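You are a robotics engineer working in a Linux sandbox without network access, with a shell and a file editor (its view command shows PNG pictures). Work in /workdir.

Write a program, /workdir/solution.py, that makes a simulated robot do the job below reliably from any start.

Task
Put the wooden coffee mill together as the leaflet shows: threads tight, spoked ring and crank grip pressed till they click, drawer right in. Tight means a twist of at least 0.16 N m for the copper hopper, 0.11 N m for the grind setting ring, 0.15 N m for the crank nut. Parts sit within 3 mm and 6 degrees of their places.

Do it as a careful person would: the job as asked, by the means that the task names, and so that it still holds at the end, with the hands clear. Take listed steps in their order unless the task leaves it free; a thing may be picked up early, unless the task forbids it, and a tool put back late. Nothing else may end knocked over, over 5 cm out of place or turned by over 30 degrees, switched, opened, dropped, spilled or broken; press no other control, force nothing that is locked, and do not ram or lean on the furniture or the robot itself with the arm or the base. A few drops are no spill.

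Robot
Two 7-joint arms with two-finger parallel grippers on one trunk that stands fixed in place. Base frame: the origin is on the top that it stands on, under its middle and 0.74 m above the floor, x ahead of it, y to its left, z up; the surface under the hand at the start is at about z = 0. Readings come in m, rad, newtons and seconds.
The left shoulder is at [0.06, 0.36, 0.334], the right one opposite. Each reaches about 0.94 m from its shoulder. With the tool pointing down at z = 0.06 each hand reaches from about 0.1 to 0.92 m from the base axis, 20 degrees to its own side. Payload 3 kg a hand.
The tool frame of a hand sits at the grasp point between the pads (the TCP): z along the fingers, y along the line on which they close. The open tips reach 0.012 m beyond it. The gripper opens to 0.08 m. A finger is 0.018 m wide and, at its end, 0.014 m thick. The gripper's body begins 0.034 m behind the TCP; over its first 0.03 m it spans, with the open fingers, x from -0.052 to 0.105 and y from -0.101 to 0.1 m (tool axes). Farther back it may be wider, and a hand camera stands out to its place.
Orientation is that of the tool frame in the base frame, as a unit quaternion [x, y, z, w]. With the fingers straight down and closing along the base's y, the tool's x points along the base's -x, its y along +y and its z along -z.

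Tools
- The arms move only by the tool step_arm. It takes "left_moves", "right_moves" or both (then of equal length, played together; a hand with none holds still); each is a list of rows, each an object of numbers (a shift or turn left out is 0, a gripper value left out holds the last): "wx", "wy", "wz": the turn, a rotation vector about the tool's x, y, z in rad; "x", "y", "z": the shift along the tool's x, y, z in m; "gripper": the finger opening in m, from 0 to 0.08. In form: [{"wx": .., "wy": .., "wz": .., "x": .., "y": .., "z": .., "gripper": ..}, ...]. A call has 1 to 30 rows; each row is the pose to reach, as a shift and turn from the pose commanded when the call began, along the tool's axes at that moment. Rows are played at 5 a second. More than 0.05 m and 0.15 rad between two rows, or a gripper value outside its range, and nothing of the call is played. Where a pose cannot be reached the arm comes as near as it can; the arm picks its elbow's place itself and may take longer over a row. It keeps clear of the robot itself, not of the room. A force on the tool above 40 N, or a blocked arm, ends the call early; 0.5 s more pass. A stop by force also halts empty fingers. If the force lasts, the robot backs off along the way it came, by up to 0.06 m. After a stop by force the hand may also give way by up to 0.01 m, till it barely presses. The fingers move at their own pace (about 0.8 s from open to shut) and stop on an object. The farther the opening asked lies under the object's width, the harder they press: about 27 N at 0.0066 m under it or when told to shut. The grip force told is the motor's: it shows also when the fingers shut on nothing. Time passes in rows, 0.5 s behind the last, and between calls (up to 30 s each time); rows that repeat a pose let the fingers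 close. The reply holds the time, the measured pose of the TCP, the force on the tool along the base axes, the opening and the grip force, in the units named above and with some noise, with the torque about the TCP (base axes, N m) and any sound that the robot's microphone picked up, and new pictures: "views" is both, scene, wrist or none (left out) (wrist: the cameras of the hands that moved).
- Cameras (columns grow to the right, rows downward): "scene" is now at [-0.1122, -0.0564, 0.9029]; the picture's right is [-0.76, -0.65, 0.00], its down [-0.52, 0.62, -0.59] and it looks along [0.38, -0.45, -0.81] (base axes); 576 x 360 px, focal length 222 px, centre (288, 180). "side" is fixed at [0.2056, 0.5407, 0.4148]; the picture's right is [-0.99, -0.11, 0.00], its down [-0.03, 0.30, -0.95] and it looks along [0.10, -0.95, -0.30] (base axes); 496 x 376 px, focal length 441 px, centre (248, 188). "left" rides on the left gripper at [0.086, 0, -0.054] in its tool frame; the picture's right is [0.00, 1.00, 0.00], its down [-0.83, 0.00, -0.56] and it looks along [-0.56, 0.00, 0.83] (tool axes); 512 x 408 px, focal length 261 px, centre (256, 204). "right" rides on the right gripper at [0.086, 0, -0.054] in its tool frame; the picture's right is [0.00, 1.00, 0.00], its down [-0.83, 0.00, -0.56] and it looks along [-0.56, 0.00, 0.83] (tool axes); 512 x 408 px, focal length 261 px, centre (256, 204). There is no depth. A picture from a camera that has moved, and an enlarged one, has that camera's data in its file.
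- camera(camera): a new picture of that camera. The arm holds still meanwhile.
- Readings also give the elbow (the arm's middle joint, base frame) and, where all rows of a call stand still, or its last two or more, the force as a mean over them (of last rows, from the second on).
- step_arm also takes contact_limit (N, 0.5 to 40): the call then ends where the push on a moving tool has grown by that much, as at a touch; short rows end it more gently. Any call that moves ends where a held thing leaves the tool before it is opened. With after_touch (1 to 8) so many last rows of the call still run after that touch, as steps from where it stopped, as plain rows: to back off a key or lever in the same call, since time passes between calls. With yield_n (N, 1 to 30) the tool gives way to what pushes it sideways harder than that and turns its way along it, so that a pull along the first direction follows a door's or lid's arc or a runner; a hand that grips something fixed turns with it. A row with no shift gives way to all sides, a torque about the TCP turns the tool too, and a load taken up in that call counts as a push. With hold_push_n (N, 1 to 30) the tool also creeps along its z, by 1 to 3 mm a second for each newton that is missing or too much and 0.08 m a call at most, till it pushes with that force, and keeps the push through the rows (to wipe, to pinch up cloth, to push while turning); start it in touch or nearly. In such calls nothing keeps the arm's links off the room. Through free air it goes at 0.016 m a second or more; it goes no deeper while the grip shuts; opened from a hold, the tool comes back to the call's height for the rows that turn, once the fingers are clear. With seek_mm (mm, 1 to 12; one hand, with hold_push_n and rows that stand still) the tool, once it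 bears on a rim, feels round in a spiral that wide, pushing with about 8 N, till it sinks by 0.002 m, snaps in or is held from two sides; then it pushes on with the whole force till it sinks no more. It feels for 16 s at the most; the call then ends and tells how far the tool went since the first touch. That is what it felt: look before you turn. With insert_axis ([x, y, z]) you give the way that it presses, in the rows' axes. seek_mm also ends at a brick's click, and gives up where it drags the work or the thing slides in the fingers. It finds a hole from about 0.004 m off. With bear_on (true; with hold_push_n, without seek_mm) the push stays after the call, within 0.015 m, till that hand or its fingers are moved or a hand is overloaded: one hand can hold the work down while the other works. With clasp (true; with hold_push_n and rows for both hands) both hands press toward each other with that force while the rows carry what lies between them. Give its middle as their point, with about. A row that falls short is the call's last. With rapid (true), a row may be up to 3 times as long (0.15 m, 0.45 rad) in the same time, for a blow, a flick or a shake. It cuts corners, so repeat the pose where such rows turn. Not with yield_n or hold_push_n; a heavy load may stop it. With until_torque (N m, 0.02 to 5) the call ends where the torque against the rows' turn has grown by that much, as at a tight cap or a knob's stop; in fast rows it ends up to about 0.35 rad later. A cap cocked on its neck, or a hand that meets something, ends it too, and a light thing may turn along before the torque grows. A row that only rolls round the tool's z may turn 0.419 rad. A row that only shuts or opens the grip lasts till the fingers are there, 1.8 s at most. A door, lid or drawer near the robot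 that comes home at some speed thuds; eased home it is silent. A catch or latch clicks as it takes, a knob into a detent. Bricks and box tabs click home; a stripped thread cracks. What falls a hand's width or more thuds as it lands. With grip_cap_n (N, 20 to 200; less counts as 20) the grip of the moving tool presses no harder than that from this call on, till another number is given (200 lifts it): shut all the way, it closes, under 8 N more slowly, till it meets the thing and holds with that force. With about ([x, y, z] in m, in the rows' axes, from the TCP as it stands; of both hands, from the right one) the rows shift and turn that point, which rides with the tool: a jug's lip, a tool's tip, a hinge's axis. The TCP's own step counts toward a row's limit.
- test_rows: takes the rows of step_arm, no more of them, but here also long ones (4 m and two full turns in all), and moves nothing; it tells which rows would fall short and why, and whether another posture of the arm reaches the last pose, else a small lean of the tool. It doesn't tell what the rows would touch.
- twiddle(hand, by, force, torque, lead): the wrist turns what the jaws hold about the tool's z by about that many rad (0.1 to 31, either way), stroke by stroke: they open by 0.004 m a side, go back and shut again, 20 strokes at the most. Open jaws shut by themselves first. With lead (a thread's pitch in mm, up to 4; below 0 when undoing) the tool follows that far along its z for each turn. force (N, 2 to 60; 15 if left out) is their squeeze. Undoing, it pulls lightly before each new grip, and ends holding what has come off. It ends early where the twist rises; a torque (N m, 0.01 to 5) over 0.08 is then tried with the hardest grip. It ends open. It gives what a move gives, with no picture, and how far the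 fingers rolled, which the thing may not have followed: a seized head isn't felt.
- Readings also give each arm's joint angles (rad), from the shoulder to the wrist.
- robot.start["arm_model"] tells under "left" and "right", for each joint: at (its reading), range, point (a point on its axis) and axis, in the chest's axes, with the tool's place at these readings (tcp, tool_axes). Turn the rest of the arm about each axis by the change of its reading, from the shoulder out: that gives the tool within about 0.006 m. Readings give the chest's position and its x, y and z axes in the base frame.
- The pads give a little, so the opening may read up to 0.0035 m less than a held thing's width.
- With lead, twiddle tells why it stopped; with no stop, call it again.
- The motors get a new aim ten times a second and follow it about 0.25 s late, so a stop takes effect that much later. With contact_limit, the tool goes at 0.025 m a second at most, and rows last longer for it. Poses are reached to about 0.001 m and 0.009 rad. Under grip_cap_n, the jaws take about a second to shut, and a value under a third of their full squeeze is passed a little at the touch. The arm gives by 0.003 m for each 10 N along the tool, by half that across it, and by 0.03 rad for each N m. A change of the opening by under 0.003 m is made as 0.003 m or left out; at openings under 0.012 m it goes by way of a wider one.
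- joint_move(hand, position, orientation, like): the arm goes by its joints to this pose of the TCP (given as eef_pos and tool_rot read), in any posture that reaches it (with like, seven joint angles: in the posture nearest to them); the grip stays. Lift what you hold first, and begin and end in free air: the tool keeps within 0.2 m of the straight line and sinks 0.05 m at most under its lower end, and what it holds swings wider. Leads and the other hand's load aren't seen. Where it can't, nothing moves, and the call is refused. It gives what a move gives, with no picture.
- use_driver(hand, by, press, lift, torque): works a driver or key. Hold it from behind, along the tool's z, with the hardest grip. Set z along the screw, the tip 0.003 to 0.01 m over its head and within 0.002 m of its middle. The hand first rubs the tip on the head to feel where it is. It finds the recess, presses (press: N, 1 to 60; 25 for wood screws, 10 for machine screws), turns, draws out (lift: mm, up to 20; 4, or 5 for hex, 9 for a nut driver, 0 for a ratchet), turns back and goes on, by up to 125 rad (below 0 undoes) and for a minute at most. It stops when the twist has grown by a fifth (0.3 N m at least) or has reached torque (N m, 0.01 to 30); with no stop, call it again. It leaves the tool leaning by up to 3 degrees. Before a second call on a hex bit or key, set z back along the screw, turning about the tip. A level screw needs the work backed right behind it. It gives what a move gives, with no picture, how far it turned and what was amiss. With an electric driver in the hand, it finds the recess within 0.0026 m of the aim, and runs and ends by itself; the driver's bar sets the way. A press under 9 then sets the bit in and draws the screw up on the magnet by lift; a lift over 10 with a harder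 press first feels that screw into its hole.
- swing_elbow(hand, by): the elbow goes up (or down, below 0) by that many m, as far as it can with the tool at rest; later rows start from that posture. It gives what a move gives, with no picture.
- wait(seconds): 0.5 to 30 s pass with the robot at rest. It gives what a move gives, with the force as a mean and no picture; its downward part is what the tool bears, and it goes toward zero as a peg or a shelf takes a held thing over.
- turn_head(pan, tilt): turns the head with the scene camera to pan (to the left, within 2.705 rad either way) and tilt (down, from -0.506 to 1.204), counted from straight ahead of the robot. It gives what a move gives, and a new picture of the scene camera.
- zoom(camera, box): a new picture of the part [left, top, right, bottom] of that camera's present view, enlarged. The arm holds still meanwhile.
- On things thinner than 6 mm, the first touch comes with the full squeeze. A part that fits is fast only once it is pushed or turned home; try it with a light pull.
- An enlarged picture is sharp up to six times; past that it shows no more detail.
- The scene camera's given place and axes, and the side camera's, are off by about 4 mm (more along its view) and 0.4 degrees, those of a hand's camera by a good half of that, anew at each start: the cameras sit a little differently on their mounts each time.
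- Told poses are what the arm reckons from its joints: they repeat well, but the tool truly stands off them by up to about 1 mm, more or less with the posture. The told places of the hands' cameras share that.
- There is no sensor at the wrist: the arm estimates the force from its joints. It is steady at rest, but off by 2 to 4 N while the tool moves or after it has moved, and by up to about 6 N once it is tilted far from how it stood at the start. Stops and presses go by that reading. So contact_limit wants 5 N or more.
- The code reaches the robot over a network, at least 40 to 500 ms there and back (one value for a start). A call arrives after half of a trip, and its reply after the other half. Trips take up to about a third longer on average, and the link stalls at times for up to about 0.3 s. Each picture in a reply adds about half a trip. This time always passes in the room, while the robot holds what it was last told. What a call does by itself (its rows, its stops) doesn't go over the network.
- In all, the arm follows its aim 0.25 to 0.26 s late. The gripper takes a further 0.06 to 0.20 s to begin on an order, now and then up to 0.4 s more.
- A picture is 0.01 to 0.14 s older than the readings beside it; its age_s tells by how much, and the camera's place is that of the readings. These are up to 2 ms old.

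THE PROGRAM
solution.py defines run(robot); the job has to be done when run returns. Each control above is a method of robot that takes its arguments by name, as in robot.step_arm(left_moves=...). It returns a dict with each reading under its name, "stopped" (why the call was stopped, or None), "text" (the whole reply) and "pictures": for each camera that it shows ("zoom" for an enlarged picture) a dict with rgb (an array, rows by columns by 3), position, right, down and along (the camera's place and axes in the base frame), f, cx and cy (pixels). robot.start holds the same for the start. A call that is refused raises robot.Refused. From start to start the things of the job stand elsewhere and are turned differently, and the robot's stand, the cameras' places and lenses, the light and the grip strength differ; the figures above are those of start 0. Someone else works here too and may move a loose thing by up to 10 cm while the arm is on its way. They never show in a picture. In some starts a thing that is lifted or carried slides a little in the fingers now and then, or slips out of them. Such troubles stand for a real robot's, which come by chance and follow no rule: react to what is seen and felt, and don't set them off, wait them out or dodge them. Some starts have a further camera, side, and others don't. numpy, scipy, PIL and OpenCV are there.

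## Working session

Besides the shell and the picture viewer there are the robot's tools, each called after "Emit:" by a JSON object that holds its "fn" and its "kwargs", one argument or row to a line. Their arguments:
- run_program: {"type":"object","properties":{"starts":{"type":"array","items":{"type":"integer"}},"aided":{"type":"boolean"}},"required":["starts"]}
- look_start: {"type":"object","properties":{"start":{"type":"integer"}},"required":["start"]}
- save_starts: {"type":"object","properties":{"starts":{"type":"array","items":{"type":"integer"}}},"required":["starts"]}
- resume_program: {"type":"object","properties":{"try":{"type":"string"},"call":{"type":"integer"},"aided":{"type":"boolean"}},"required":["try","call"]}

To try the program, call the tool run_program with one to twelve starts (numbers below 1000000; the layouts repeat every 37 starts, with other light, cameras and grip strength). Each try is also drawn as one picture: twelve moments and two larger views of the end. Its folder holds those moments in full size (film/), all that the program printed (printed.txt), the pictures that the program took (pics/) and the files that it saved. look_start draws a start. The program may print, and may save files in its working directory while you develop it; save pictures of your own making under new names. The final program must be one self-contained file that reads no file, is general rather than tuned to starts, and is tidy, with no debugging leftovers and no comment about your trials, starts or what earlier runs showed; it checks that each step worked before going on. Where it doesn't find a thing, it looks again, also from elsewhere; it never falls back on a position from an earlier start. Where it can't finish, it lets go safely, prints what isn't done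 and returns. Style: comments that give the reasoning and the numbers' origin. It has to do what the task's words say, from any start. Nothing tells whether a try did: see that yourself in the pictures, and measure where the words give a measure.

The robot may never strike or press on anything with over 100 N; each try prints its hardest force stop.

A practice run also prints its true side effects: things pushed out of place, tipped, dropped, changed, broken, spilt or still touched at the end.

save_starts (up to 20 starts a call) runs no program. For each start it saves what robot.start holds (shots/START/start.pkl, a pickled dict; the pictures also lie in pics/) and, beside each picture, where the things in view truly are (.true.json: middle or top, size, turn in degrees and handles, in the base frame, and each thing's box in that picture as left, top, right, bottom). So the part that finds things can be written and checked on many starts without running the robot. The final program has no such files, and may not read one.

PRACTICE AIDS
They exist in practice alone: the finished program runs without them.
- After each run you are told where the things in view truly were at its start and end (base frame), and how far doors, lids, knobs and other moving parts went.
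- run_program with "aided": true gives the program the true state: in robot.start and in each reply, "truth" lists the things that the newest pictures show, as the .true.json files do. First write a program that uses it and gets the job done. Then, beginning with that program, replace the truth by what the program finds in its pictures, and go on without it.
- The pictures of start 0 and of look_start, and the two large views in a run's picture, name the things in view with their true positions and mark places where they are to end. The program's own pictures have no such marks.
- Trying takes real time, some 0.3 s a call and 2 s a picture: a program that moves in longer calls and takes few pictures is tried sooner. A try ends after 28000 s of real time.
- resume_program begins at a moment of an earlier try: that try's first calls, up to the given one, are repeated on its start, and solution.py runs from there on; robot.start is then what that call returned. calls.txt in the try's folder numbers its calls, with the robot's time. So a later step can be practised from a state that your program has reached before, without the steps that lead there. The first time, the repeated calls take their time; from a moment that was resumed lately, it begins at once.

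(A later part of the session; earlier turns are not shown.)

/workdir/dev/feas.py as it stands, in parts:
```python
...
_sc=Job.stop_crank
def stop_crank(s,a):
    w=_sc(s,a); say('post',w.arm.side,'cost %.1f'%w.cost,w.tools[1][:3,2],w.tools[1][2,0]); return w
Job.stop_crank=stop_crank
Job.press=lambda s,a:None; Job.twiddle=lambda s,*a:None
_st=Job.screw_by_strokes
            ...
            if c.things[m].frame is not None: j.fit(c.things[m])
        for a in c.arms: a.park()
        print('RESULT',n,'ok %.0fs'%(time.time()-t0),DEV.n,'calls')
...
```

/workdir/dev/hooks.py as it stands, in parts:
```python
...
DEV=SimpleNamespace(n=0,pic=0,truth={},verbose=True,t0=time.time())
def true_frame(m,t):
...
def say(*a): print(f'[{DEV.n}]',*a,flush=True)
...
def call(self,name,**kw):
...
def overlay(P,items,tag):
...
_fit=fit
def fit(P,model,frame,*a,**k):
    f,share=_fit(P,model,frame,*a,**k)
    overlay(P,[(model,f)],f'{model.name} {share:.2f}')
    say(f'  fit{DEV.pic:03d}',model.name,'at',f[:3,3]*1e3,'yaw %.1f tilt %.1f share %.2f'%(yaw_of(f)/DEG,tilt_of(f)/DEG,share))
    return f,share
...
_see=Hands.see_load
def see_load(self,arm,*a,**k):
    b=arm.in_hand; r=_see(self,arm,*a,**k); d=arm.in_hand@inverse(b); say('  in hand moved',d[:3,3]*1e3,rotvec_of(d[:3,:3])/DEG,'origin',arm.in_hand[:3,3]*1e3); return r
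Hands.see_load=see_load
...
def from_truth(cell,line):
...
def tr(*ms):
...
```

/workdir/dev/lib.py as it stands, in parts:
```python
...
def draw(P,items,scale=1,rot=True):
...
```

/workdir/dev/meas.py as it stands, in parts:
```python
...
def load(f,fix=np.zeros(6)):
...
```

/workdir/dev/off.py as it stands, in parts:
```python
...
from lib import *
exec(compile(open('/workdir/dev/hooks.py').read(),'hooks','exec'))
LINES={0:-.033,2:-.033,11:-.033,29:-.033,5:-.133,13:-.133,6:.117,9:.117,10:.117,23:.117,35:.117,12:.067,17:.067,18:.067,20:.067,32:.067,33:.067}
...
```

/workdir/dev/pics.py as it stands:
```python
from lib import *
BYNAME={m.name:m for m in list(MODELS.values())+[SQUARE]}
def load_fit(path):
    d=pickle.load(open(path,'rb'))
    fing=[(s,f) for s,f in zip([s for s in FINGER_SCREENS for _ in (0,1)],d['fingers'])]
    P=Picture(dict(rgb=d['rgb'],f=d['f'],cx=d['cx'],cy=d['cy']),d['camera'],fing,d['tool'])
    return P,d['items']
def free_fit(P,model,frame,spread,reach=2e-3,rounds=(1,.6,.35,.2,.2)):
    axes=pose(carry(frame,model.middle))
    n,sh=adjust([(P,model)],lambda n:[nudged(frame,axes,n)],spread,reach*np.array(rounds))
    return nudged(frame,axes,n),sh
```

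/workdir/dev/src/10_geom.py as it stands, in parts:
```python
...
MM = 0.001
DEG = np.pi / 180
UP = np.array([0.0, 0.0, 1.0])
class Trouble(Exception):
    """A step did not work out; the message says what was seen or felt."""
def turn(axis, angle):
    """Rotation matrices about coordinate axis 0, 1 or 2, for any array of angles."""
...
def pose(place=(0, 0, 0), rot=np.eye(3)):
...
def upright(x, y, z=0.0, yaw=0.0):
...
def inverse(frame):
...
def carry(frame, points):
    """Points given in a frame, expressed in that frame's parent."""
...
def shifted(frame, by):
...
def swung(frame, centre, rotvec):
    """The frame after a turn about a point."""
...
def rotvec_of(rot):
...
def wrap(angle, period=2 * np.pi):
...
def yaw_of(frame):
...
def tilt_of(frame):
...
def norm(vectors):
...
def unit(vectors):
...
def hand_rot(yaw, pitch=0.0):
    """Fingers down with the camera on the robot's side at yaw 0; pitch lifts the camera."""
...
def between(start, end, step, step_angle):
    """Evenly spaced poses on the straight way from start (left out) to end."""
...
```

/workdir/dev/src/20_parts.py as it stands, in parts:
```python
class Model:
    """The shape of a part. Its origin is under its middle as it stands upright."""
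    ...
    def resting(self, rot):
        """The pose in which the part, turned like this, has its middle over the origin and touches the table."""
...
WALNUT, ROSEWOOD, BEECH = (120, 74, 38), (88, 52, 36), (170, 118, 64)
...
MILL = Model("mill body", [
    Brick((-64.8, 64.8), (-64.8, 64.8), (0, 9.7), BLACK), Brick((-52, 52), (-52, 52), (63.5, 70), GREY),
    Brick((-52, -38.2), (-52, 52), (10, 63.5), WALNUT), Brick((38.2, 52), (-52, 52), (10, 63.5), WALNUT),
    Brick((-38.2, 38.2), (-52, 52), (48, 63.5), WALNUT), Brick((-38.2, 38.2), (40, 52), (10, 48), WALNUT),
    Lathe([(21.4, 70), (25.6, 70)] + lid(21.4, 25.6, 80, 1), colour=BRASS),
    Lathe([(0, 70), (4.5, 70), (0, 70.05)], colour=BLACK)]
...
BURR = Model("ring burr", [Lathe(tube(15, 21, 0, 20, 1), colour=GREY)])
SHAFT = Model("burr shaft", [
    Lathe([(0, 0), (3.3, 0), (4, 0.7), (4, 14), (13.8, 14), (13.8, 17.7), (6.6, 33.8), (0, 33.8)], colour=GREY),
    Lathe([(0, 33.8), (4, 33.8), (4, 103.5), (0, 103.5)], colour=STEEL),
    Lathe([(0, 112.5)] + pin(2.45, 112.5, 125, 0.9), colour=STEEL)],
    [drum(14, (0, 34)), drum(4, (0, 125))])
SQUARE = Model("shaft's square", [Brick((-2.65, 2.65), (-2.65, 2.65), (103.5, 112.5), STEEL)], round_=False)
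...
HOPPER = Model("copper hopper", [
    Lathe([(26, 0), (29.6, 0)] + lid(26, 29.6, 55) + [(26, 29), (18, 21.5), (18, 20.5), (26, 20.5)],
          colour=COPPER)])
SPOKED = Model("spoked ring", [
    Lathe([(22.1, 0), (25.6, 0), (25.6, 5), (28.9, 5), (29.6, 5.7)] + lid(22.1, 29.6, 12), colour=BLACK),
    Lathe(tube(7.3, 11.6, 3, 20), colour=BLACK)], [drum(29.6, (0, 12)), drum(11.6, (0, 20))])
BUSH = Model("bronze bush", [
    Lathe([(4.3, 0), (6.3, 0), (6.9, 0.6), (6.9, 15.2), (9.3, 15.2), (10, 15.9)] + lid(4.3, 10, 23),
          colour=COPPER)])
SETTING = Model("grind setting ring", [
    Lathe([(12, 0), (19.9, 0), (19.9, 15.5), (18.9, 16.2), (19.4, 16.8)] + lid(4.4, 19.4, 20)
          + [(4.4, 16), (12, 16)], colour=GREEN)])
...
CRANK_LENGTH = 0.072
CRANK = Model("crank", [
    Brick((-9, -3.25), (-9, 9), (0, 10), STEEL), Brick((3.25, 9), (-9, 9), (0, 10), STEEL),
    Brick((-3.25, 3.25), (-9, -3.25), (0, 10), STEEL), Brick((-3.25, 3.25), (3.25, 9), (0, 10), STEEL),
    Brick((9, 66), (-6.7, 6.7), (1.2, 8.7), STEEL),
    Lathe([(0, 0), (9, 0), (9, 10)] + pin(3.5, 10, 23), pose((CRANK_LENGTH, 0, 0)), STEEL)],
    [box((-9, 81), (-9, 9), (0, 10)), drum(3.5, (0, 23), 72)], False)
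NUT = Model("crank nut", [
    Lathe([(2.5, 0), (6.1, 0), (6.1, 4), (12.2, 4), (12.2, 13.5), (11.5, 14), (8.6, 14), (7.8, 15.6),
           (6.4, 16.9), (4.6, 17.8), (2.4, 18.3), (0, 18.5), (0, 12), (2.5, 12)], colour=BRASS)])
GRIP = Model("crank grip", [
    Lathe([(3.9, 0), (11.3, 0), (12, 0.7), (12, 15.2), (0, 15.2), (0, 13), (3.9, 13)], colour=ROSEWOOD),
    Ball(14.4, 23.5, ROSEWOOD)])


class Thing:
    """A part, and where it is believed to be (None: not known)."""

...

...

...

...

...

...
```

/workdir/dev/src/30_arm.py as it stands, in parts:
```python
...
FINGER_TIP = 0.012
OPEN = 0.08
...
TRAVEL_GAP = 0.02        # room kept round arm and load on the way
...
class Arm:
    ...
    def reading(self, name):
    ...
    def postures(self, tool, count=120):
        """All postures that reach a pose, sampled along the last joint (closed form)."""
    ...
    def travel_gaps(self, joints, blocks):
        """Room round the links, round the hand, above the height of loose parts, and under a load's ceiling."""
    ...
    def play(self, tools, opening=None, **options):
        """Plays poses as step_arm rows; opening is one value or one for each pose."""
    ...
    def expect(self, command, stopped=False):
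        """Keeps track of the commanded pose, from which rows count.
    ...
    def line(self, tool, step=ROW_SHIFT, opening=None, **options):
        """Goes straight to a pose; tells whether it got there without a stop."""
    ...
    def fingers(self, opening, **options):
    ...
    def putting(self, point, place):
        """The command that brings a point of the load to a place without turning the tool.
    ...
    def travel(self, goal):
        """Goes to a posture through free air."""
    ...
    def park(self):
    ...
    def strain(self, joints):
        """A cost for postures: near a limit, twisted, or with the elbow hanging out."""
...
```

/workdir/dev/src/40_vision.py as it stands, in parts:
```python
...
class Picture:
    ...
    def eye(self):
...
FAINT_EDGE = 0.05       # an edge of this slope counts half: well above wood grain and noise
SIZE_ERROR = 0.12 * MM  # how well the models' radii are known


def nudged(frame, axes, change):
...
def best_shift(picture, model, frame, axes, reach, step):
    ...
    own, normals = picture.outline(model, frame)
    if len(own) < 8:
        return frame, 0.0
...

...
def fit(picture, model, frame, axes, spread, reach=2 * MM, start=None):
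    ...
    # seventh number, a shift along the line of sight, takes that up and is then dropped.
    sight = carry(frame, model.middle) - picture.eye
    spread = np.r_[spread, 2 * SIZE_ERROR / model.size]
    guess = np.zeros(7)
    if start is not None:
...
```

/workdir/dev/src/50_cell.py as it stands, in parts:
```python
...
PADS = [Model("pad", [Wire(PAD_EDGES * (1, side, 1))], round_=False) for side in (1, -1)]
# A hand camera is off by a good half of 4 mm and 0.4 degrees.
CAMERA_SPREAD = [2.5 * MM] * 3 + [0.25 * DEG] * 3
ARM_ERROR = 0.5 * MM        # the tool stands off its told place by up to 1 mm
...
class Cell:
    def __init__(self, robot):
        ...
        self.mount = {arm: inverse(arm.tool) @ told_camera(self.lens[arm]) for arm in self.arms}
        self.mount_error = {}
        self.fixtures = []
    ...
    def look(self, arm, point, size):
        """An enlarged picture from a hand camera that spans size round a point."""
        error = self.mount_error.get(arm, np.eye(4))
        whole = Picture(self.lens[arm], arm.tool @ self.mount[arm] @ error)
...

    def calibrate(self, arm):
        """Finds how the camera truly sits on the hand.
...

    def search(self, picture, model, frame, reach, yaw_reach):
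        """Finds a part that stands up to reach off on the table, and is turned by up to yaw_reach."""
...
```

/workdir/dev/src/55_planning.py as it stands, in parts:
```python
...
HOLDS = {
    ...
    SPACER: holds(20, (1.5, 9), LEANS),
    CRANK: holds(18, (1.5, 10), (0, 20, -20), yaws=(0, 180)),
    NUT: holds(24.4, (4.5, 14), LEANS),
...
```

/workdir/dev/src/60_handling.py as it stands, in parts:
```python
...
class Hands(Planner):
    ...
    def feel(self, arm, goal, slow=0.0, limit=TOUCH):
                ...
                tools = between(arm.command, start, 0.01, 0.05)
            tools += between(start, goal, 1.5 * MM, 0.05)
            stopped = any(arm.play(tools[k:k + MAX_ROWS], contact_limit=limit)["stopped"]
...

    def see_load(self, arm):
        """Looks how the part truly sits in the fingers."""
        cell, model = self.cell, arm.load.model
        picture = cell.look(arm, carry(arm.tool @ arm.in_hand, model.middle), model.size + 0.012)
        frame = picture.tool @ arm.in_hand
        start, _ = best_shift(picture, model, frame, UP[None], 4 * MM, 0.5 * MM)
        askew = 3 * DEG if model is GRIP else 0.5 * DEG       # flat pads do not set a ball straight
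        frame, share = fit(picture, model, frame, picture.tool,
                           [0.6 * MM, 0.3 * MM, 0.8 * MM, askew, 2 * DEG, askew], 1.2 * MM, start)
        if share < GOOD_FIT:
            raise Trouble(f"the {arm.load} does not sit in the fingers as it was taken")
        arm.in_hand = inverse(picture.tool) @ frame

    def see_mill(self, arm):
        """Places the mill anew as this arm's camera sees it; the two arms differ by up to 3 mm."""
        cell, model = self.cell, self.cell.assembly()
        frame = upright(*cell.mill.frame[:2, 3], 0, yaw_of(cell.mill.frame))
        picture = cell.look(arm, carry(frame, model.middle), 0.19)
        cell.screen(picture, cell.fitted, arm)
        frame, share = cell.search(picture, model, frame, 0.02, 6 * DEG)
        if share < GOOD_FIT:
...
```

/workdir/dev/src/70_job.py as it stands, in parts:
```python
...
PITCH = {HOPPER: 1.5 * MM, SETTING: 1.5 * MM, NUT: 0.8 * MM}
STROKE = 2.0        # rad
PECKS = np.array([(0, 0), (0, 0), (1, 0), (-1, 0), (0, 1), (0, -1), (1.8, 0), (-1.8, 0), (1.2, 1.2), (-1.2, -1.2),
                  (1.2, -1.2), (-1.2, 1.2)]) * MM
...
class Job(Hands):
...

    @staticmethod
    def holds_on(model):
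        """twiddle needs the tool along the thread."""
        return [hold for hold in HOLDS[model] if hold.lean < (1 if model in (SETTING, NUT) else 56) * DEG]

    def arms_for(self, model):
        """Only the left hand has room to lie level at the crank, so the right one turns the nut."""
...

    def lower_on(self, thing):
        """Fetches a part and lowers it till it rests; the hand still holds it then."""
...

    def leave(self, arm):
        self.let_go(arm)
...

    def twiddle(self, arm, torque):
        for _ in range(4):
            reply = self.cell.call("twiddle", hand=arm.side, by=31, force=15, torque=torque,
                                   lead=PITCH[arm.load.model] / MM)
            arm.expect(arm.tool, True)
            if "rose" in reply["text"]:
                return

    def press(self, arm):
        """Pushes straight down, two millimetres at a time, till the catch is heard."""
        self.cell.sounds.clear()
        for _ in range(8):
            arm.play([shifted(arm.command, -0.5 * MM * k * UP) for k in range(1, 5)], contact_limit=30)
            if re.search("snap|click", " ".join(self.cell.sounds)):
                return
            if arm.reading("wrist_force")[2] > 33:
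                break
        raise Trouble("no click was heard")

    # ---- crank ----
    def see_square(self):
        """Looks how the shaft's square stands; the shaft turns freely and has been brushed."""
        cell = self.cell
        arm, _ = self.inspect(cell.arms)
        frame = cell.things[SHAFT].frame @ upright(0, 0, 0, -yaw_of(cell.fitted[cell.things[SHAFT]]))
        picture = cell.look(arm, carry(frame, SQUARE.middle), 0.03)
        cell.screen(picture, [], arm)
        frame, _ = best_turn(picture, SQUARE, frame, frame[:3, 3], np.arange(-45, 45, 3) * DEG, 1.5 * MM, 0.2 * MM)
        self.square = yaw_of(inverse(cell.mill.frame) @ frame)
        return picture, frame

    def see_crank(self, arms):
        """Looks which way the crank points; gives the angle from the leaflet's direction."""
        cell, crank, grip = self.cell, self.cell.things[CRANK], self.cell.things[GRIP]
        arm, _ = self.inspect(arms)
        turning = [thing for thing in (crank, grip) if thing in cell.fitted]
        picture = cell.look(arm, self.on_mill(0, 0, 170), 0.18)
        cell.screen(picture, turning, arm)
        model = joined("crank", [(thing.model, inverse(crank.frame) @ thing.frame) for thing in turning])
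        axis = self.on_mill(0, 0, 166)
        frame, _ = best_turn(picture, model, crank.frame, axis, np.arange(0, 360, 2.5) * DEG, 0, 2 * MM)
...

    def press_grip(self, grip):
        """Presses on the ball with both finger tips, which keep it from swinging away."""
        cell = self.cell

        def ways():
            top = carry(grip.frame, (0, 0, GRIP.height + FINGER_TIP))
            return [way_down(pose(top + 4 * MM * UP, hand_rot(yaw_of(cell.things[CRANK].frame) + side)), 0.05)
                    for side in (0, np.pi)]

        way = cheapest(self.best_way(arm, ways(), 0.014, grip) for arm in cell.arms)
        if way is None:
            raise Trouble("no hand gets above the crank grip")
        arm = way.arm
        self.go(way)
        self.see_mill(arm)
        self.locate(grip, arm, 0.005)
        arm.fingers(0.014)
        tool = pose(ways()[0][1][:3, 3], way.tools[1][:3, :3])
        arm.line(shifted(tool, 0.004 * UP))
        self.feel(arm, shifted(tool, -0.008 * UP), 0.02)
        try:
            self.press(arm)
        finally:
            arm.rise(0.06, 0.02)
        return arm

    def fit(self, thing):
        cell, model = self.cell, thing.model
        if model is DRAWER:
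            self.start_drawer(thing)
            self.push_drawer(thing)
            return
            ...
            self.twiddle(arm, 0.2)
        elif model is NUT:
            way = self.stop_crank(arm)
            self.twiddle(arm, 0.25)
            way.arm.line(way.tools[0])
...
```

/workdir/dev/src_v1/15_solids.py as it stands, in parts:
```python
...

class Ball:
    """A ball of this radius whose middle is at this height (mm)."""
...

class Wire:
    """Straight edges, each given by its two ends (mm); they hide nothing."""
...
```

View /workdir/dev/o.png

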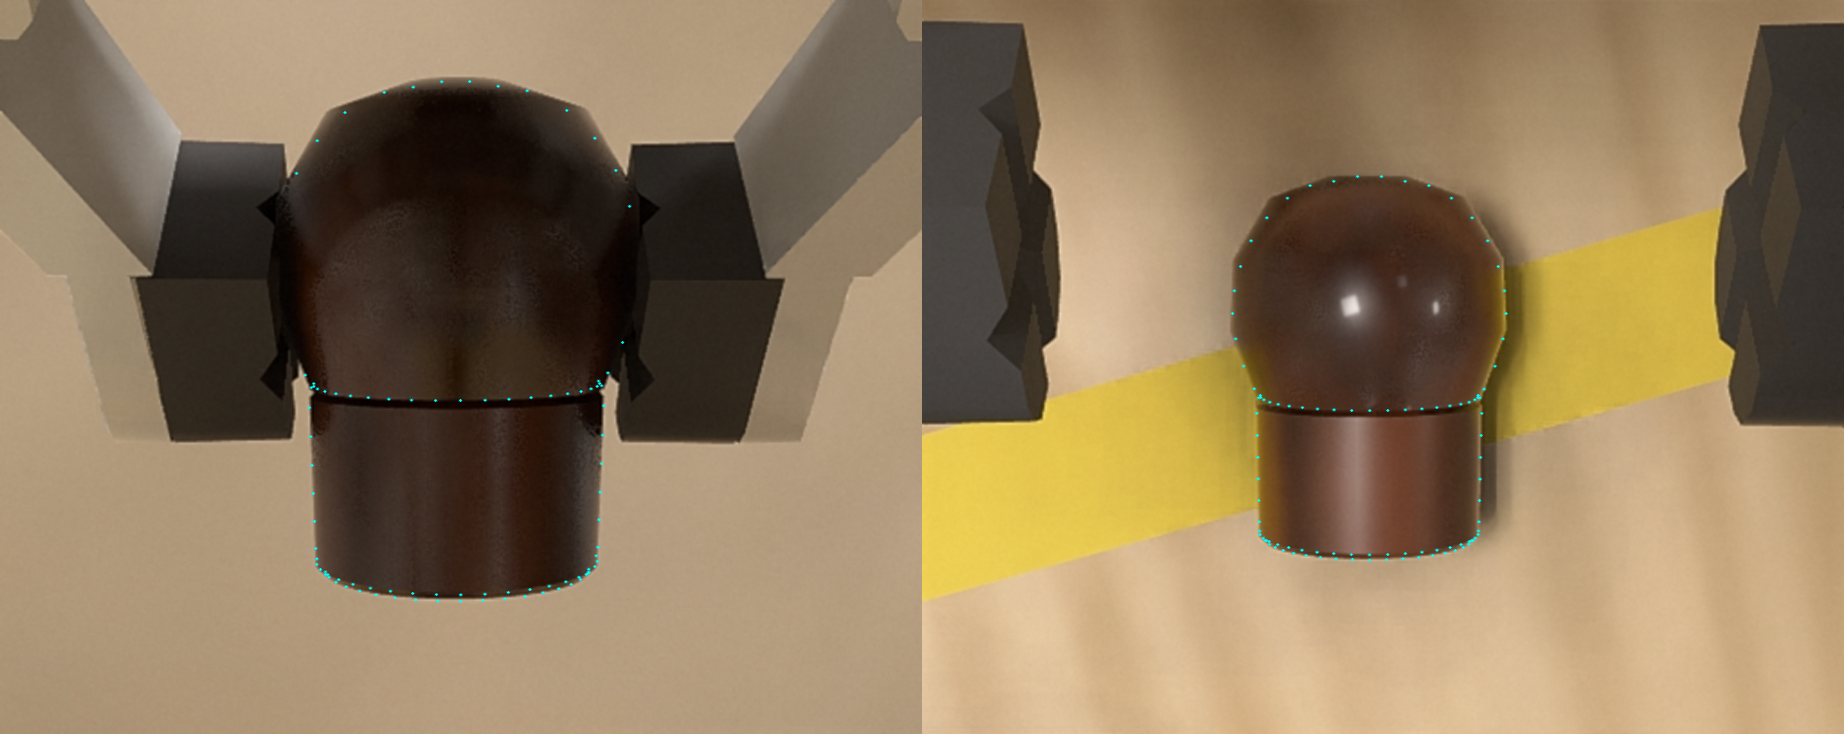

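```bash
cd /workdir; python3 - <<'E'
def sub(p,a,b,end=None):
    s=open(p).read()
    if end is None:
        assert s.count(a)==1,(p,a,s.count(a)); s=s.replace(a,b)
    else:
        i=s.index(a); j=s.index(end,i) if end else len(s); s=s[:i]+b+s[j:]
    open(p,'w').write(s)
sub('dev/src/15_solids.py','class Ball:','','class Wire:')
sub('dev/src/20_parts.py','GRIP = Model("crank grip", [','''GRIP = Model("crank grip", [
    Lathe([(3.9, 0), (11.3, 0), (12, 0.7), (12, 14.6), (11.6, 15.2), (14.4, 22.3), (14.3, 26.5), (11.6, 32.8),
           (9, 34.9), (4.5, 36.7), (0, 37.1), (0, 13), (3.9, 13)], colour=ROSEWOOD)])


''','class Thing:')
sub('dev/src/40_vision.py','''    sight = carry(frame, model.middle) - picture.eye
    spread = np.r_[spread, 2 * SIZE_ERROR / model.size]
''','''    own = picture.outline(model, frame if start is None else start)[0]
    if len(own) < FEW_POINTS:
        return frame, 0.0
    sight = carry(frame, own.mean(0)) - picture.eye
    spread = np.r_[spread, SIZE_ERROR / norm(own.std(0))]
''')
sub('dev/src/40_vision.py','if len(own) < 8:','if len(own) < FEW_POINTS:')
sub('dev/src/40_vision.py',"SIZE_ERROR = 0.12 * MM  # how well the models' radii are known\n","SIZE_ERROR = 0.12 * MM  # how well the models' radii are known\nFEW_POINTS = 12         # with less of an outline in view, a part counts as hidden\n")
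sub('dev/src/50_cell.py','CAMERA_SPREAD = [2.5 * MM] * 3 + [0.25 * DEG] * 3','CAMERA_SPREAD = [2.5 * MM, 2.5 * MM, 5 * MM] + [0.25 * DEG] * 3')
sub('dev/src/50_cell.py','# A hand camera is off by a good half of 4 mm and 0.4 degrees.','# A hand camera is off by a good half of 4 mm (more along its view) and 0.4 degrees.')
sub('dev/src/50_cell.py','    def calibrate(self, arm):','''    def correct_camera(self, arm, sightings):
        """Moves a hand camera on its mount till it agrees with (picture, model, pose seen) triples."""
        mill, spread = self.mill.frame, np.r_[CAMERA_SPREAD, 0.02, 0.02, ARM_ERROR, 0, 0, 0.2]

        def place(numbers):
            back = inverse(nudged(np.eye(4), np.eye(4), numbers[:6]))
            return [picture.camera @ back @ inverse(picture.camera)
                    @ (nudged(mill, mill, numbers[6:]) if model is MILL else picture.tool)
                    for picture, model, _ in sightings]

        def misses(scaled):
            pixels = [picture.project(carry(frame, model.skin[::9])) - picture.project(carry(seen, model.skin[::9]))
                      for (picture, model, seen), frame in zip(sightings, place(scaled * spread))]
            return np.r_[np.vstack(pixels).ravel() / 3, scaled]

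        # The first guess comes from the single fits, the last from all edges together.
        numbers, share = adjust([sighting[:2] for sighting in sightings], place, spread,
                                (1.5 * MM, 0.8 * MM, 0.4 * MM), least_squares(misses, np.zeros(12)).x * spread)
        if share < GOOD_FIT:
            raise Trouble(f"the {arm.side} camera does not show the fingers and the mill as it should")
        change, frames = nudged(np.eye(4), np.eye(4), numbers[:6]), nudged(mill, mill, numbers[6:])
        self.mount_error[arm] = self.mount_error[arm] @ change
        self.set_mill(frames)
        for picture, _, _ in sightings:
            picture.camera = picture.camera @ change

    def calibrate(self, arm):
        """Finds how the camera truly sits on the hand.

        The open fingers fix its place. Its tilt comes from three looks at the mill; only the
        last joint turns between them, so the arm's own error stays the same."""
        arm.fingers(OPEN)
        sightings = []
        for pad in PADS:
            picture = self.look(arm, carry(arm.tool, pad.middle), 0.042)
            picture.screens = []
            seen, _ = best_shift(picture, pad, picture.tool, picture.camera[:3, :2].T, 10 * MM, 0.5 * MM)
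            sightings.append((picture, pad, seen))
        self.correct_camera(arm, sightings)
        sightings = [(picture, pad, picture.tool) for picture, pad, _ in sightings]
        top, blocks = carry(self.mill.frame, (0, 0, MILL.height)), self.blocks()
        for lean in (0, -0.35, 0.35, -0.6, 0.6):
            # The camera's axis meets the tool's 73 mm beyond the fingers; a little farther is safer.
            heading = np.arctan2(*(top - arm.shoulder)[1::-1])
            joints = arm.postures(pose(top, hand_rot(heading, lean)) @ pose((0, 0, -0.095)))
            rolled = np.repeat(joints[np.argsort(arm.strain(joints))][:40:4, None], 9, 1)
            rolled[..., 6] = np.linspace(-2, 2, 9) * (1 if arm.joints[6] < 0 else -1)
            clear = [way for way in rolled if arm.travel_gaps(way, blocks).min() > TRAVEL_GAP]
            for joints in clear[0][::4] if clear else []:
                arm.travel(joints)
                picture = self.look(arm, top, 0.18)
                self.screen(picture, [self.mill], arm)
                frame, share = self.search(picture, MILL, self.mill.frame, 0.025, 6 * DEG)
                if share > GOOD_FIT:
                    sightings.append((picture, MILL, frame))
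            if len(sightings) > 3:
                return self.correct_camera(arm, sightings)
        raise Trouble(f"the {arm.side} camera does not find the mill")

''','    def search(self')
sub('dev/src/50_cell.py','''        change, frames = nudged(np.eye(4), np.eye(4), numbers[:6]), nudged(mill, mill, numbers[6:])
        self.mount_error[arm] = self.mount_error[arm] @ change
        self.set_mill(frames)
''','''        change = nudged(np.eye(4), np.eye(4), numbers[:6])
        self.mount_error[arm] = self.mount_error[arm] @ change
        self.set_mill(nudged(mill, mill, numbers[6:]))
''')
sub('dev/src/50_cell.py','self.mount_error = {}','self.mount_error = {arm: np.eye(4) for arm in self.arms}')
sub('dev/src/50_cell.py','error = self.mount_error.get(arm, np.eye(4))','error = self.mount_error[arm]')
sub('dev/src/60_handling.py','    def see_load(self, arm):','''    def see_load(self, arm):
        """Looks how the part truly sits in the fingers; it may have slid on the pads or swung between them."""
        cell, model = self.cell, arm.load.model
        picture = cell.look(arm, carry(arm.tool @ arm.in_hand, model.middle), model.size + 0.016)
        tool = picture.tool
        frame = tool @ arm.in_hand
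        askew = 3 * DEG if model is GRIP else 0.7 * DEG       # flat pads do not set a ball straight
        spread = np.array([0.6 * MM, 0.3 * MM, 0.8 * MM, askew, 2 * DEG, askew])
        frame_seen, share = fit(picture, model, frame, tool, spread, 1.5 * MM)
        tries = [best_shift(picture, model, swung(frame, tool[:3, 3], swing * tool[:3, 1]), tool[:3, ::2].T[:2],
                            8 * MM, 0.7 * MM) for swing in np.arange(-24, 25, 3) * DEG]
        for start, _ in sorted(tries, key=lambda found: -found[1])[:3]:
            other, other_share = fit(picture, model, start, tool, 2 * spread, 1.2 * MM)
            if other_share > share + 0.03:
                frame_seen, share = other, other_share
        if share < GOOD_FIT:
            raise Trouble(f"the {arm.load} does not sit in the fingers as it was taken")
        arm.in_hand = inverse(tool) @ frame_seen

''','    def see_mill(self')
sub('dev/src/60_handling.py','tools += between(start, goal, 1.5 * MM, 0.05)','tools += between(start, goal, 0.8 * MM, 0.05)')
sub('dev/src/55_planning.py','CRANK: holds(18, (1.5, 10), (0, 20, -20), yaws=(0, 180)),','''# With its arm towards the camera the crank hides the shaft.
    CRANK: holds(18, (1.5, 10), (0, 20, -20)) + holds(18, (1.5, 10), (0, 20, -20), yaws=(180,), cost=2.0),''')
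J='dev/src/70_job.py'
sub(J,'    @staticmethod\n    def holds_on','''    @staticmethod
    def holds_on(model):
        """twiddle needs the tool along the thread, and only the pads' grooves keep burr and grip upright."""
        return [hold for hold in HOLDS[model] if hold.lean < (1 if model in (BURR, SETTING, NUT, GRIP) else 56) * DEG]

''','    def arms_for')
sub(J,'    def lower_on(self, thing):','''    def see_guide(self, arm):
        """How far the shaft's tip or the crank's pin, which takes the load, is from where the mill puts it."""
        cell = self.cell
        if SEATS[arm.load.model][2, 3] < SEATS[BUSH][2, 3]:
            return np.zeros(3)
        guide, tip = (CRANK, (CRANK_LENGTH, 0, 0.015)) if arm.load.model is GRIP else (SHAFT, (0, 0, 0.113))
        guide = cell.things[guide]
        picture = cell.look(arm, carry(guide.frame, tip), 0.035)
        cell.screen(picture, [guide], arm)
        start, _ = best_shift(picture, guide.model, guide.frame, np.eye(3)[:2], 3 * MM, 0.3 * MM)
        frame, share = fit(picture, guide.model, guide.frame, np.eye(4), [MM, MM, 0, 0, 0, 0], 0.6 * MM, start)
        return (frame - guide.frame)[:3, 3] * (share > GOOD_FIT)

    def lower_on(self, thing):
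        """Fetches a part and lowers it till it rests; the hand still holds it then."""
        cell, model = self.cell, thing.model
        top = max(other.frame[2, 3] + other.model.height for other in cell.fitted)
        rise = top + 0.012 - SEATS[model][2, 3]
        work = self.work_on(model, rise)
        grasp = self.prepare(thing, self.holds_on(model), work, self.arms_for(model))
        self.take(thing, grasp)
        arm = grasp.arm
        way = self.bring(arm, work)
        planned = inverse(cell.mill.frame) @ way.tools[1] @ arm.in_hand
        rest, taken = SEATS[model][2, 3] + RESTS.get(model, 0) * MM, arm.in_hand
        for offsets, askew in zip(PECKS, np.array([0, 0, 10, -10, 20, -20]) * DEG * (model is CRANK)):
            self.see_load(arm)
            # Heights are known better from the grasp than from the picture, unless the part has slid.
            if abs((arm.tool @ (arm.in_hand - taken))[2, 3]) > 1.5 * MM:
                taken = arm.in_hand
            self.see_mill(arm)
            on_mill = planned @ upright(0, 0, 0, askew)
            seat = shifted(cell.mill.frame @ on_mill, self.see_guide(arm))
            above = shifted(seat @ inverse(arm.in_hand), rise * UP)
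            if tilt_of(inverse(above) @ way.tools[0]) > 4 * DEG and not self.best_way(
                    arm, [way_down(seat @ inverse(arm.in_hand), rise)], arm.hold.opening, thing, arm.in_hand):
                raise Trouble(f"the {thing} has swung round in the fingers")
            arm.line(shifted(above, -5 * MM * UP))
            sideways, stuck = unit(arm.tool[:3, 1] * (1, 1, 0)), None
            # If it lands on a rim, it is lifted a little and tried a millimetre or two aside.
            for forward, aside in np.array(offsets) * MM:
                aim = np.r_[seat[:2, 3], rest - 3 * MM] + forward * np.cross(sideways, UP) + aside * sideways
                if stuck:
                    arm.line(arm.putting((0, 0, 0), np.r_[aim[:2], stuck + 2.5 * MM]))
                self.feel(arm, arm.putting((0, 0, 0), aim), 0.1 if stuck else (ENTRY[model] + 7) * MM)
                stuck = (arm.tool @ arm.in_hand)[2, 3]
                if (arm.tool @ taken)[2, 3] < rest + (2 if model in (SPOKED, SETTING) else 3) * MM:
                    self.note_fitted(thing, on_mill @ DROOP if model is CRANK else on_mill)
                    return arm
            arm.line(above, 0.01)
        raise Trouble(f"the {thing} does not go down to its place")

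''','    def leave(self')
sub(J,'PECKS = np.array(','''# Offsets (mm) for the tries after each look: along the camera's view, which is less sure, and across it.
PECKS = [[(0, 0), (0, 0)], [(0, 0), (0.9, 0), (-0.9, 0)], [(0, 0), (0, 0.8), (0, -0.8), (1.7, 0), (-1.7, 0)],
         [(0, 0), (0.9, 0.8), (-0.9, -0.8), (0.9, -0.8), (-0.9, 0.8)], [(0, 0), (2.5, 0), (-2.5, 0)],
         [(0, 0), (0, 1.6), (0, -1.6)]]
''','DROOP =')
sub(J,'    def twiddle(self, arm, torque):','''    def twiddle(self, arm, torque):
        """Runs a thread down. A call ends after a minute, and a stop counts only if the next try ends at once."""
        model, rolled = arm.load.model, 0.0
        while rolled < (RESTS[model] * MM / PITCH[model] + 3) * 2 * np.pi:
            reply = self.cell.call("twiddle", hand=arm.side, by=31, force=15, torque=torque, lead=PITCH[model] / MM)
            arm.expect(arm.tool, True)
            rolled += max(reply["fingers rolled"], 2)
            if reply["stopped"] and reply["fingers rolled"] < 1.5:
                break
        # The torque reading is off by as much as the thread needs. A last turn with the hardest grip
        # does not go by it: the pads slip on the nut at 0.3 N m, the spoked ring in the hopper at 0.2.
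        arm.fingers(arm.hold.opening)
        arm.line(arm.command @ upright(0, 0, 0, -LAST_TURN))
        arm.fingers(0, grip_cap_n=200)
        arm.play(between(arm.command, arm.command @ upright(0, 0, 0, LAST_TURN), 1, 0.03))

    def clicked(self):
        return bool(re.search("snap|click", " ".join(self.cell.sounds)))

    def press(self, arm):
        """Pushes straight down, two millimetres at a time, till the catch is heard."""
        self.cell.sounds.clear()
        for _ in range(8):
            arm.play([shifted(arm.command, -0.5 * MM * k * UP) for k in range(1, 5)], contact_limit=30)
            if self.clicked():
                return
            if arm.reading("wrist_force")[2] > 33:
                break
        raise Trouble("no click was heard")

    def press_ring(self):
        """Presses the spoked ring home with the finger tips, on its hub or on what sits on that."""
        cell = self.cell
        top, opening = next((cell.things[model], opening) for model, opening in
                            ((SETTING, 0.025), (BUSH, 0.012), (SPOKED, 0.015)) if cell.things[model] in cell.fitted)

        def ways():
            tips = carry(top.frame, (0, 0, top.model.height + FINGER_TIP + 5 * MM))
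            return [way_down(pose(tips, hand_rot(yaw)), 0.06) for yaw in YAWS]

        way = cheapest(self.best_way(arm, ways(), opening, top) for arm in cell.arms)
        if way is None:
            raise Trouble("no hand gets above the spoked ring")
        arm = way.arm
        self.go(way)
        arm.fingers(OPEN)
        self.see_mill(arm)
        arm.fingers(opening)
        tool = pose(ways()[0][1][:3, 3], way.tools[1][:3, :3])
        arm.line(shifted(tool, 0.045 * UP))
        try:
            self.feel(arm, shifted(tool, -7 * MM * UP), 0.012)
            self.press(arm)
        finally:
            arm.rise(0.06, 0.02)

''','    # ---- crank ----')
sub(J,'STROKE = 2.0        # rad\n','STROKE, LAST_TURN = 2.0, 0.25        # rad\n')
sub(J,'    def press_grip(self, grip):','''    def press_grip(self, grip):
        """Squeezes grip and crank between the fingers of a level hand.

        A push from above on the crank's end would lever the spoked ring out of its catch."""
        cell, crank = self.cell, self.cell.things[CRANK]
        top = GRIP.height + (CRANK.solids[0].half[2] * 2 + RESTS[GRIP] * MM / 2)
        opening = top + 0.018

        def way_in(rot):
            tool = pose(carry(crank.frame, (CRANK_LENGTH, 0, top / 2)), rot) @ pose((0, 0, -0.003))
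            return [tool @ pose((0, 0, -0.06)), tool]

        rots = [turn(2, yaw_of(crank.frame) + swing * DEG) @ turn(1, -np.pi / 2) @ turn(2, side * np.pi / 2)
                for swing in range(-80, 81, 20) for side in (1, -1)]
        way = cheapest(self.best_way(arm, [way_in(rot) for rot in rots], opening, grip) for arm in cell.arms)
        if way is None:
            raise Trouble("no hand lies level at the crank grip")
        arm = way.arm
        self.go(way)
        arm.fingers(opening)
        self.see_mill(arm)
        tool = way_in(way.tools[1][:3, :3])[1]
        if self.feel(arm, tool) < 2 * MM:
            cell.sounds.clear()
            arm.fingers(0, grip_cap_n=24)
            arm.fingers(opening, grip_cap_n=200)
        arm.line(way.tools[0], 0.015)
        if not self.clicked():
            raise Trouble("the crank grip did not click")

''','    def fit(self, thing):')
sub(J,'''        if model is NUT:
            self.aim_crank()
''','''        if model is NUT:
            self.see_crank(cell.arms)
''')
E
cat > dev/x9.py <<'E'
def show(a,tag=''):
    r=a.cell.reply;s=a.side;say(tag,a.tool[:3,3]*1e3,'yaw %.1f'%(yaw_of(a.tool)/DEG),'F',r[s+'_wrist_force'],'T',r[s+'_wrist_torque'],'w %.1f'%(a.width*1e3))
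def state(c,tag):
    c.call('camera',camera='scene')
    say(tag,[(m.name.split()[-1],DEV.truth[m]['yaw'],DEV.truth[m]['tilt'],DEV.truth[m]['foot_top_z'][0]) for m in(MILL,HOPPER,SPOKED,SETTING,SHAFT,CRANK,NUT,GRIP)])
_sq=Job.see_square
def see_square(s):
    P,f=_sq(s); overlay(P,[(SQUARE,f)],'square'); say('square',wrap(yaw_of(f),np.pi/2)/DEG,f[:3,3]*1e3,'pic',DEV.pic); state(s.cell,'sq')
Job.see_square=see_square
_sg=Job.see_guide
def see_guide(s,a):
    d=_sg(s,a); say('  guide',d*1e3); return d
Job.see_guide=see_guide
_lo=Job.lower_on
def lower_on(s,t):
    a=_lo(s,t); say('  landed',t,s.foot(a)*1e3); return a
Job.lower_on=lower_on
def pop_it(j):
    c=j.cell; grip=c.things[GRIP]; top=carry(grip.frame,(0,0,GRIP.height+FINGER_TIP+.004))
    way=cheapest(j.best_way(a,[way_down(pose(top,hand_rot(yaw_of(c.things[CRANK].frame)+s)),.05) for s in(0,np.pi)],.014,grip) for a in c.arms)
    j.go(way); a=way.arm; a.fingers(.014); c.sounds.clear(); j.feel(a,shifted(way.tools[1],-.008*UP),.02)
    for k in range(8):
        if c.sounds: break
        a.play([shifted(a.command,-MM*UP)]*3); show(a,'push')
    a.rise(.06,.02); state(c,'popped'); j.press_ring(); state(c,'repressed')
def run(robot):
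    DEV.verbose=False
    try:
        c=Cell(robot); j=Job(c); from_truth(c,.167); y=DEV.truth[MILL]['centre'][1]
        for a in c.arms: a.other.park(); c.calibrate(a)
        for m in list(SEATS):
            say('=====',m.name)
            for k in range(4):
                th=c.things[m]
                try:
                    if th.lies:
                        a=j.face(th.middle,.2,c.arms); P=c.look(a,th.middle,th.model.size+.04); th.frame,sh=c.search(P,m,th.frame,.012,np.pi)
                    j.fit(th); break
                except Trouble as e:
                    say('TROUBLE',e); c.call('camera',camera='left'); c.call('camera',camera='right'); c.call('camera',camera='scene'); tr(m)
                    if any(a.load for a in c.arms) or k==3 or th in c.fitted or 'stopped' in str(e): raise
                    for o in c.things.values():
                        if o.frame is None or o is th:
                            t=DEV.truth[o.model]; o.frame=true_frame(o.model,t); tr(o.model)
                            if t['foot_top_z'][0]>.02: raise
                            if o.model is not SHAFT: o.frame[2,3]=0
                            if t['tilt']>30: o.frame=upright(*t['centre'][:2])@o.model.resting(turn(1,t['tilt']*DEG))
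                    for a in c.arms:
                        if a.tool[2,3]<.08: a.fingers(min(a.width+.04,.08)); a.rise(.08)
            if m in(NUT,GRIP): state(c,'done')
        pop_it(j)
        for a in c.arms: a.park()
    except Exception: traceback.print_exc(file=__import__('sys').stdout,limit=-2)
    state(c,'end'); print('.'*1400)
E
python3 - <<'E'
p='/workdir/dev/hooks.py'; s=open(p).read()
s=s.replace("""def fit(P,model,frame,*a,**k):
    f,share=_fit(P,model,frame,*a,**k)
""","""def fit(P,model,frame,*a,**k):
    f,share=_fit(P,model,frame,*a,**k)
    if getattr(DEV,'quiet',0): DEV.last=P; DEV.shares.append(round(share,2)); return f,share
""")
s=s.replace("b=arm.in_hand; r=_see(self,arm,*a,**k); d=arm.in_hand@inverse(b); say('  in hand moved',d[:3,3]*1e3,rotvec_of(d[:3,:3])/DEG,'origin',arm.in_hand[:3,3]*1e3); return r",
"""b=arm.in_hand; DEV.quiet=1; DEV.shares=[]
    try: _see(self,arm,*a,**k)
    finally:
        DEV.quiet=0; d=arm.in_hand@inverse(b)
        if DEV.shares: overlay(DEV.last,[(arm.load.model,DEV.last.tool@arm.in_hand)],str(DEV.shares))
        say(f'  fit{DEV.pic:03d} in hand moved',(arm.in_hand-b)[:3,3]*1e3,rotvec_of(d[:3,:3])/DEG,DEV.shares)""")
open(p,'w').write(s)
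p='/workdir/dev/feas.py'; s=open(p).read()
s=s.replace("Job.press=lambda s,a:None;","Job.press=lambda s,a:None; Job.see_guide=lambda s,a:np.zeros(3); Job.clicked=lambda s:True;")
s=s.replace("w=_sc(s,a); say(","w=_sc(s,a); cr=s.cell.things[CRANK]; d=-w.tools[1][:3,2]; s.note_fitted(cr,upright(0,0,0,np.arctan2(d[1],d[0])+.3-yaw_of(s.cell.mill.frame))@SEATS[CRANK]@DROOP); say(")
s=s.replace("for a in c.arms: a.park()","j.press_ring()\n        for a in c.arms: a.park()")
open(p,'w').write(s)
E
cat > dev/t5.py <<'E'
from pics import *
class A: pass
for f,m in(('030_start3/fit022',BURR),('030_start3/fit018',BURR),('030_start8/fit024',SPOKED),('030_start28/fit040',CRANK),('030_start21/fit050',GRIP)):
    P,it=load_fit('../runs/'+f+'.pkl'); a=A(); a.load=Thing(m); a.tool=P.tool; a.in_hand=inverse(P.tool)@it[0][1]; b=a.in_hand
    h=Hands(SimpleNamespace(look=lambda *k:P)); t=time.time(); h.see_load(a); d=a.in_hand@inverse(b)
    print(f,(a.in_hand-b)[:3,3]*1e3,rotvec_of(d[:3,:3])/DEG,'%.1fs'%(time.time()-t)); A.ims=getattr(A,'ims',[])+[draw(P,[(m,P.tool@a.in_hand)])]
tile([A.ims[i] for i in(0,2,3)],3)
E
dev/build.sh dev/x9.py; cd dev; (timeout 500 python3 feas.py 8 28 2>&1 | grep -v "^\[.*plan\|^\[.*fit" | tail -20) & python3 t5.py; wait
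```

```text
030_start3/fit022 [-2.802 -0.159 -3.797] [  0.059 -10.928  -0.01 ] 0.7s
030_start3/fit018 [-0.102  0.021  0.076] [-0.116  0.036 -0.044] 0.5s
030_start8/fit024 [-0.91  -0.536  3.406] [-0.15  -2.852 -0.349] 0.4s
030_start28/fit040 [-8.299  0.21   4.249] [ 1.161 -7.647 -0.365] 0.7s
030_start21/fit050 [-0.319  0.004  0.103] [-0.021 -0.733  0.135] 0.3s
=== start 8
unknown ['bronze bush']
[0]   move crank nut right cost 0.9+0.8 w24 pitch 20 in way [] [ 0.25 -0.14] -> [0.38 0.08] 1.9s
[216] post left cost 2.4 [-0.17 -0.98 -0.  ] 1.0
[222]   move crank grip right cost 2.6+0.8 w37 pitch 0 in way [] [0.31 0.08] -> [0.3  0.02] 0.8s
[234]   move crank grip right cost 3.4+1.0 w29 pitch -35 in way [] [0.32 0.02] -> [0.3  0.02] 1.0s
RESULT 8 FAIL Trouble('no hand gets above the spoked ring') 19s
=== start 28
[0]   move grind setting ring left cost 0.6+1.2 w40 pitch 0 in way [] [ 0.26 -0.1 ] -> [0.32 0.02] 1.4s
[213]   move crank nut left cost 3.2+2.3 w24 pitch 55 in way [] [ 0.08 -0.01] -> [0.3  0.02] 0.7s
[247] post left cost 2.4 [-0.17 -0.98 -0.  ] 1.0
[253]   move crank grip right cost 3.7+1.2 w29 pitch -70 in way [] [0.32 0.08] -> [0.3  0.02] 0.6s
[265]   move crank grip right cost 2.6+1.2 w29 pitch -35 in way [] [ 0.3 -0. ] -> [0.3  0.02] 0.9s
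RESULT 28 FAIL Trouble('no hand gets above the spoked ring') 26s
```

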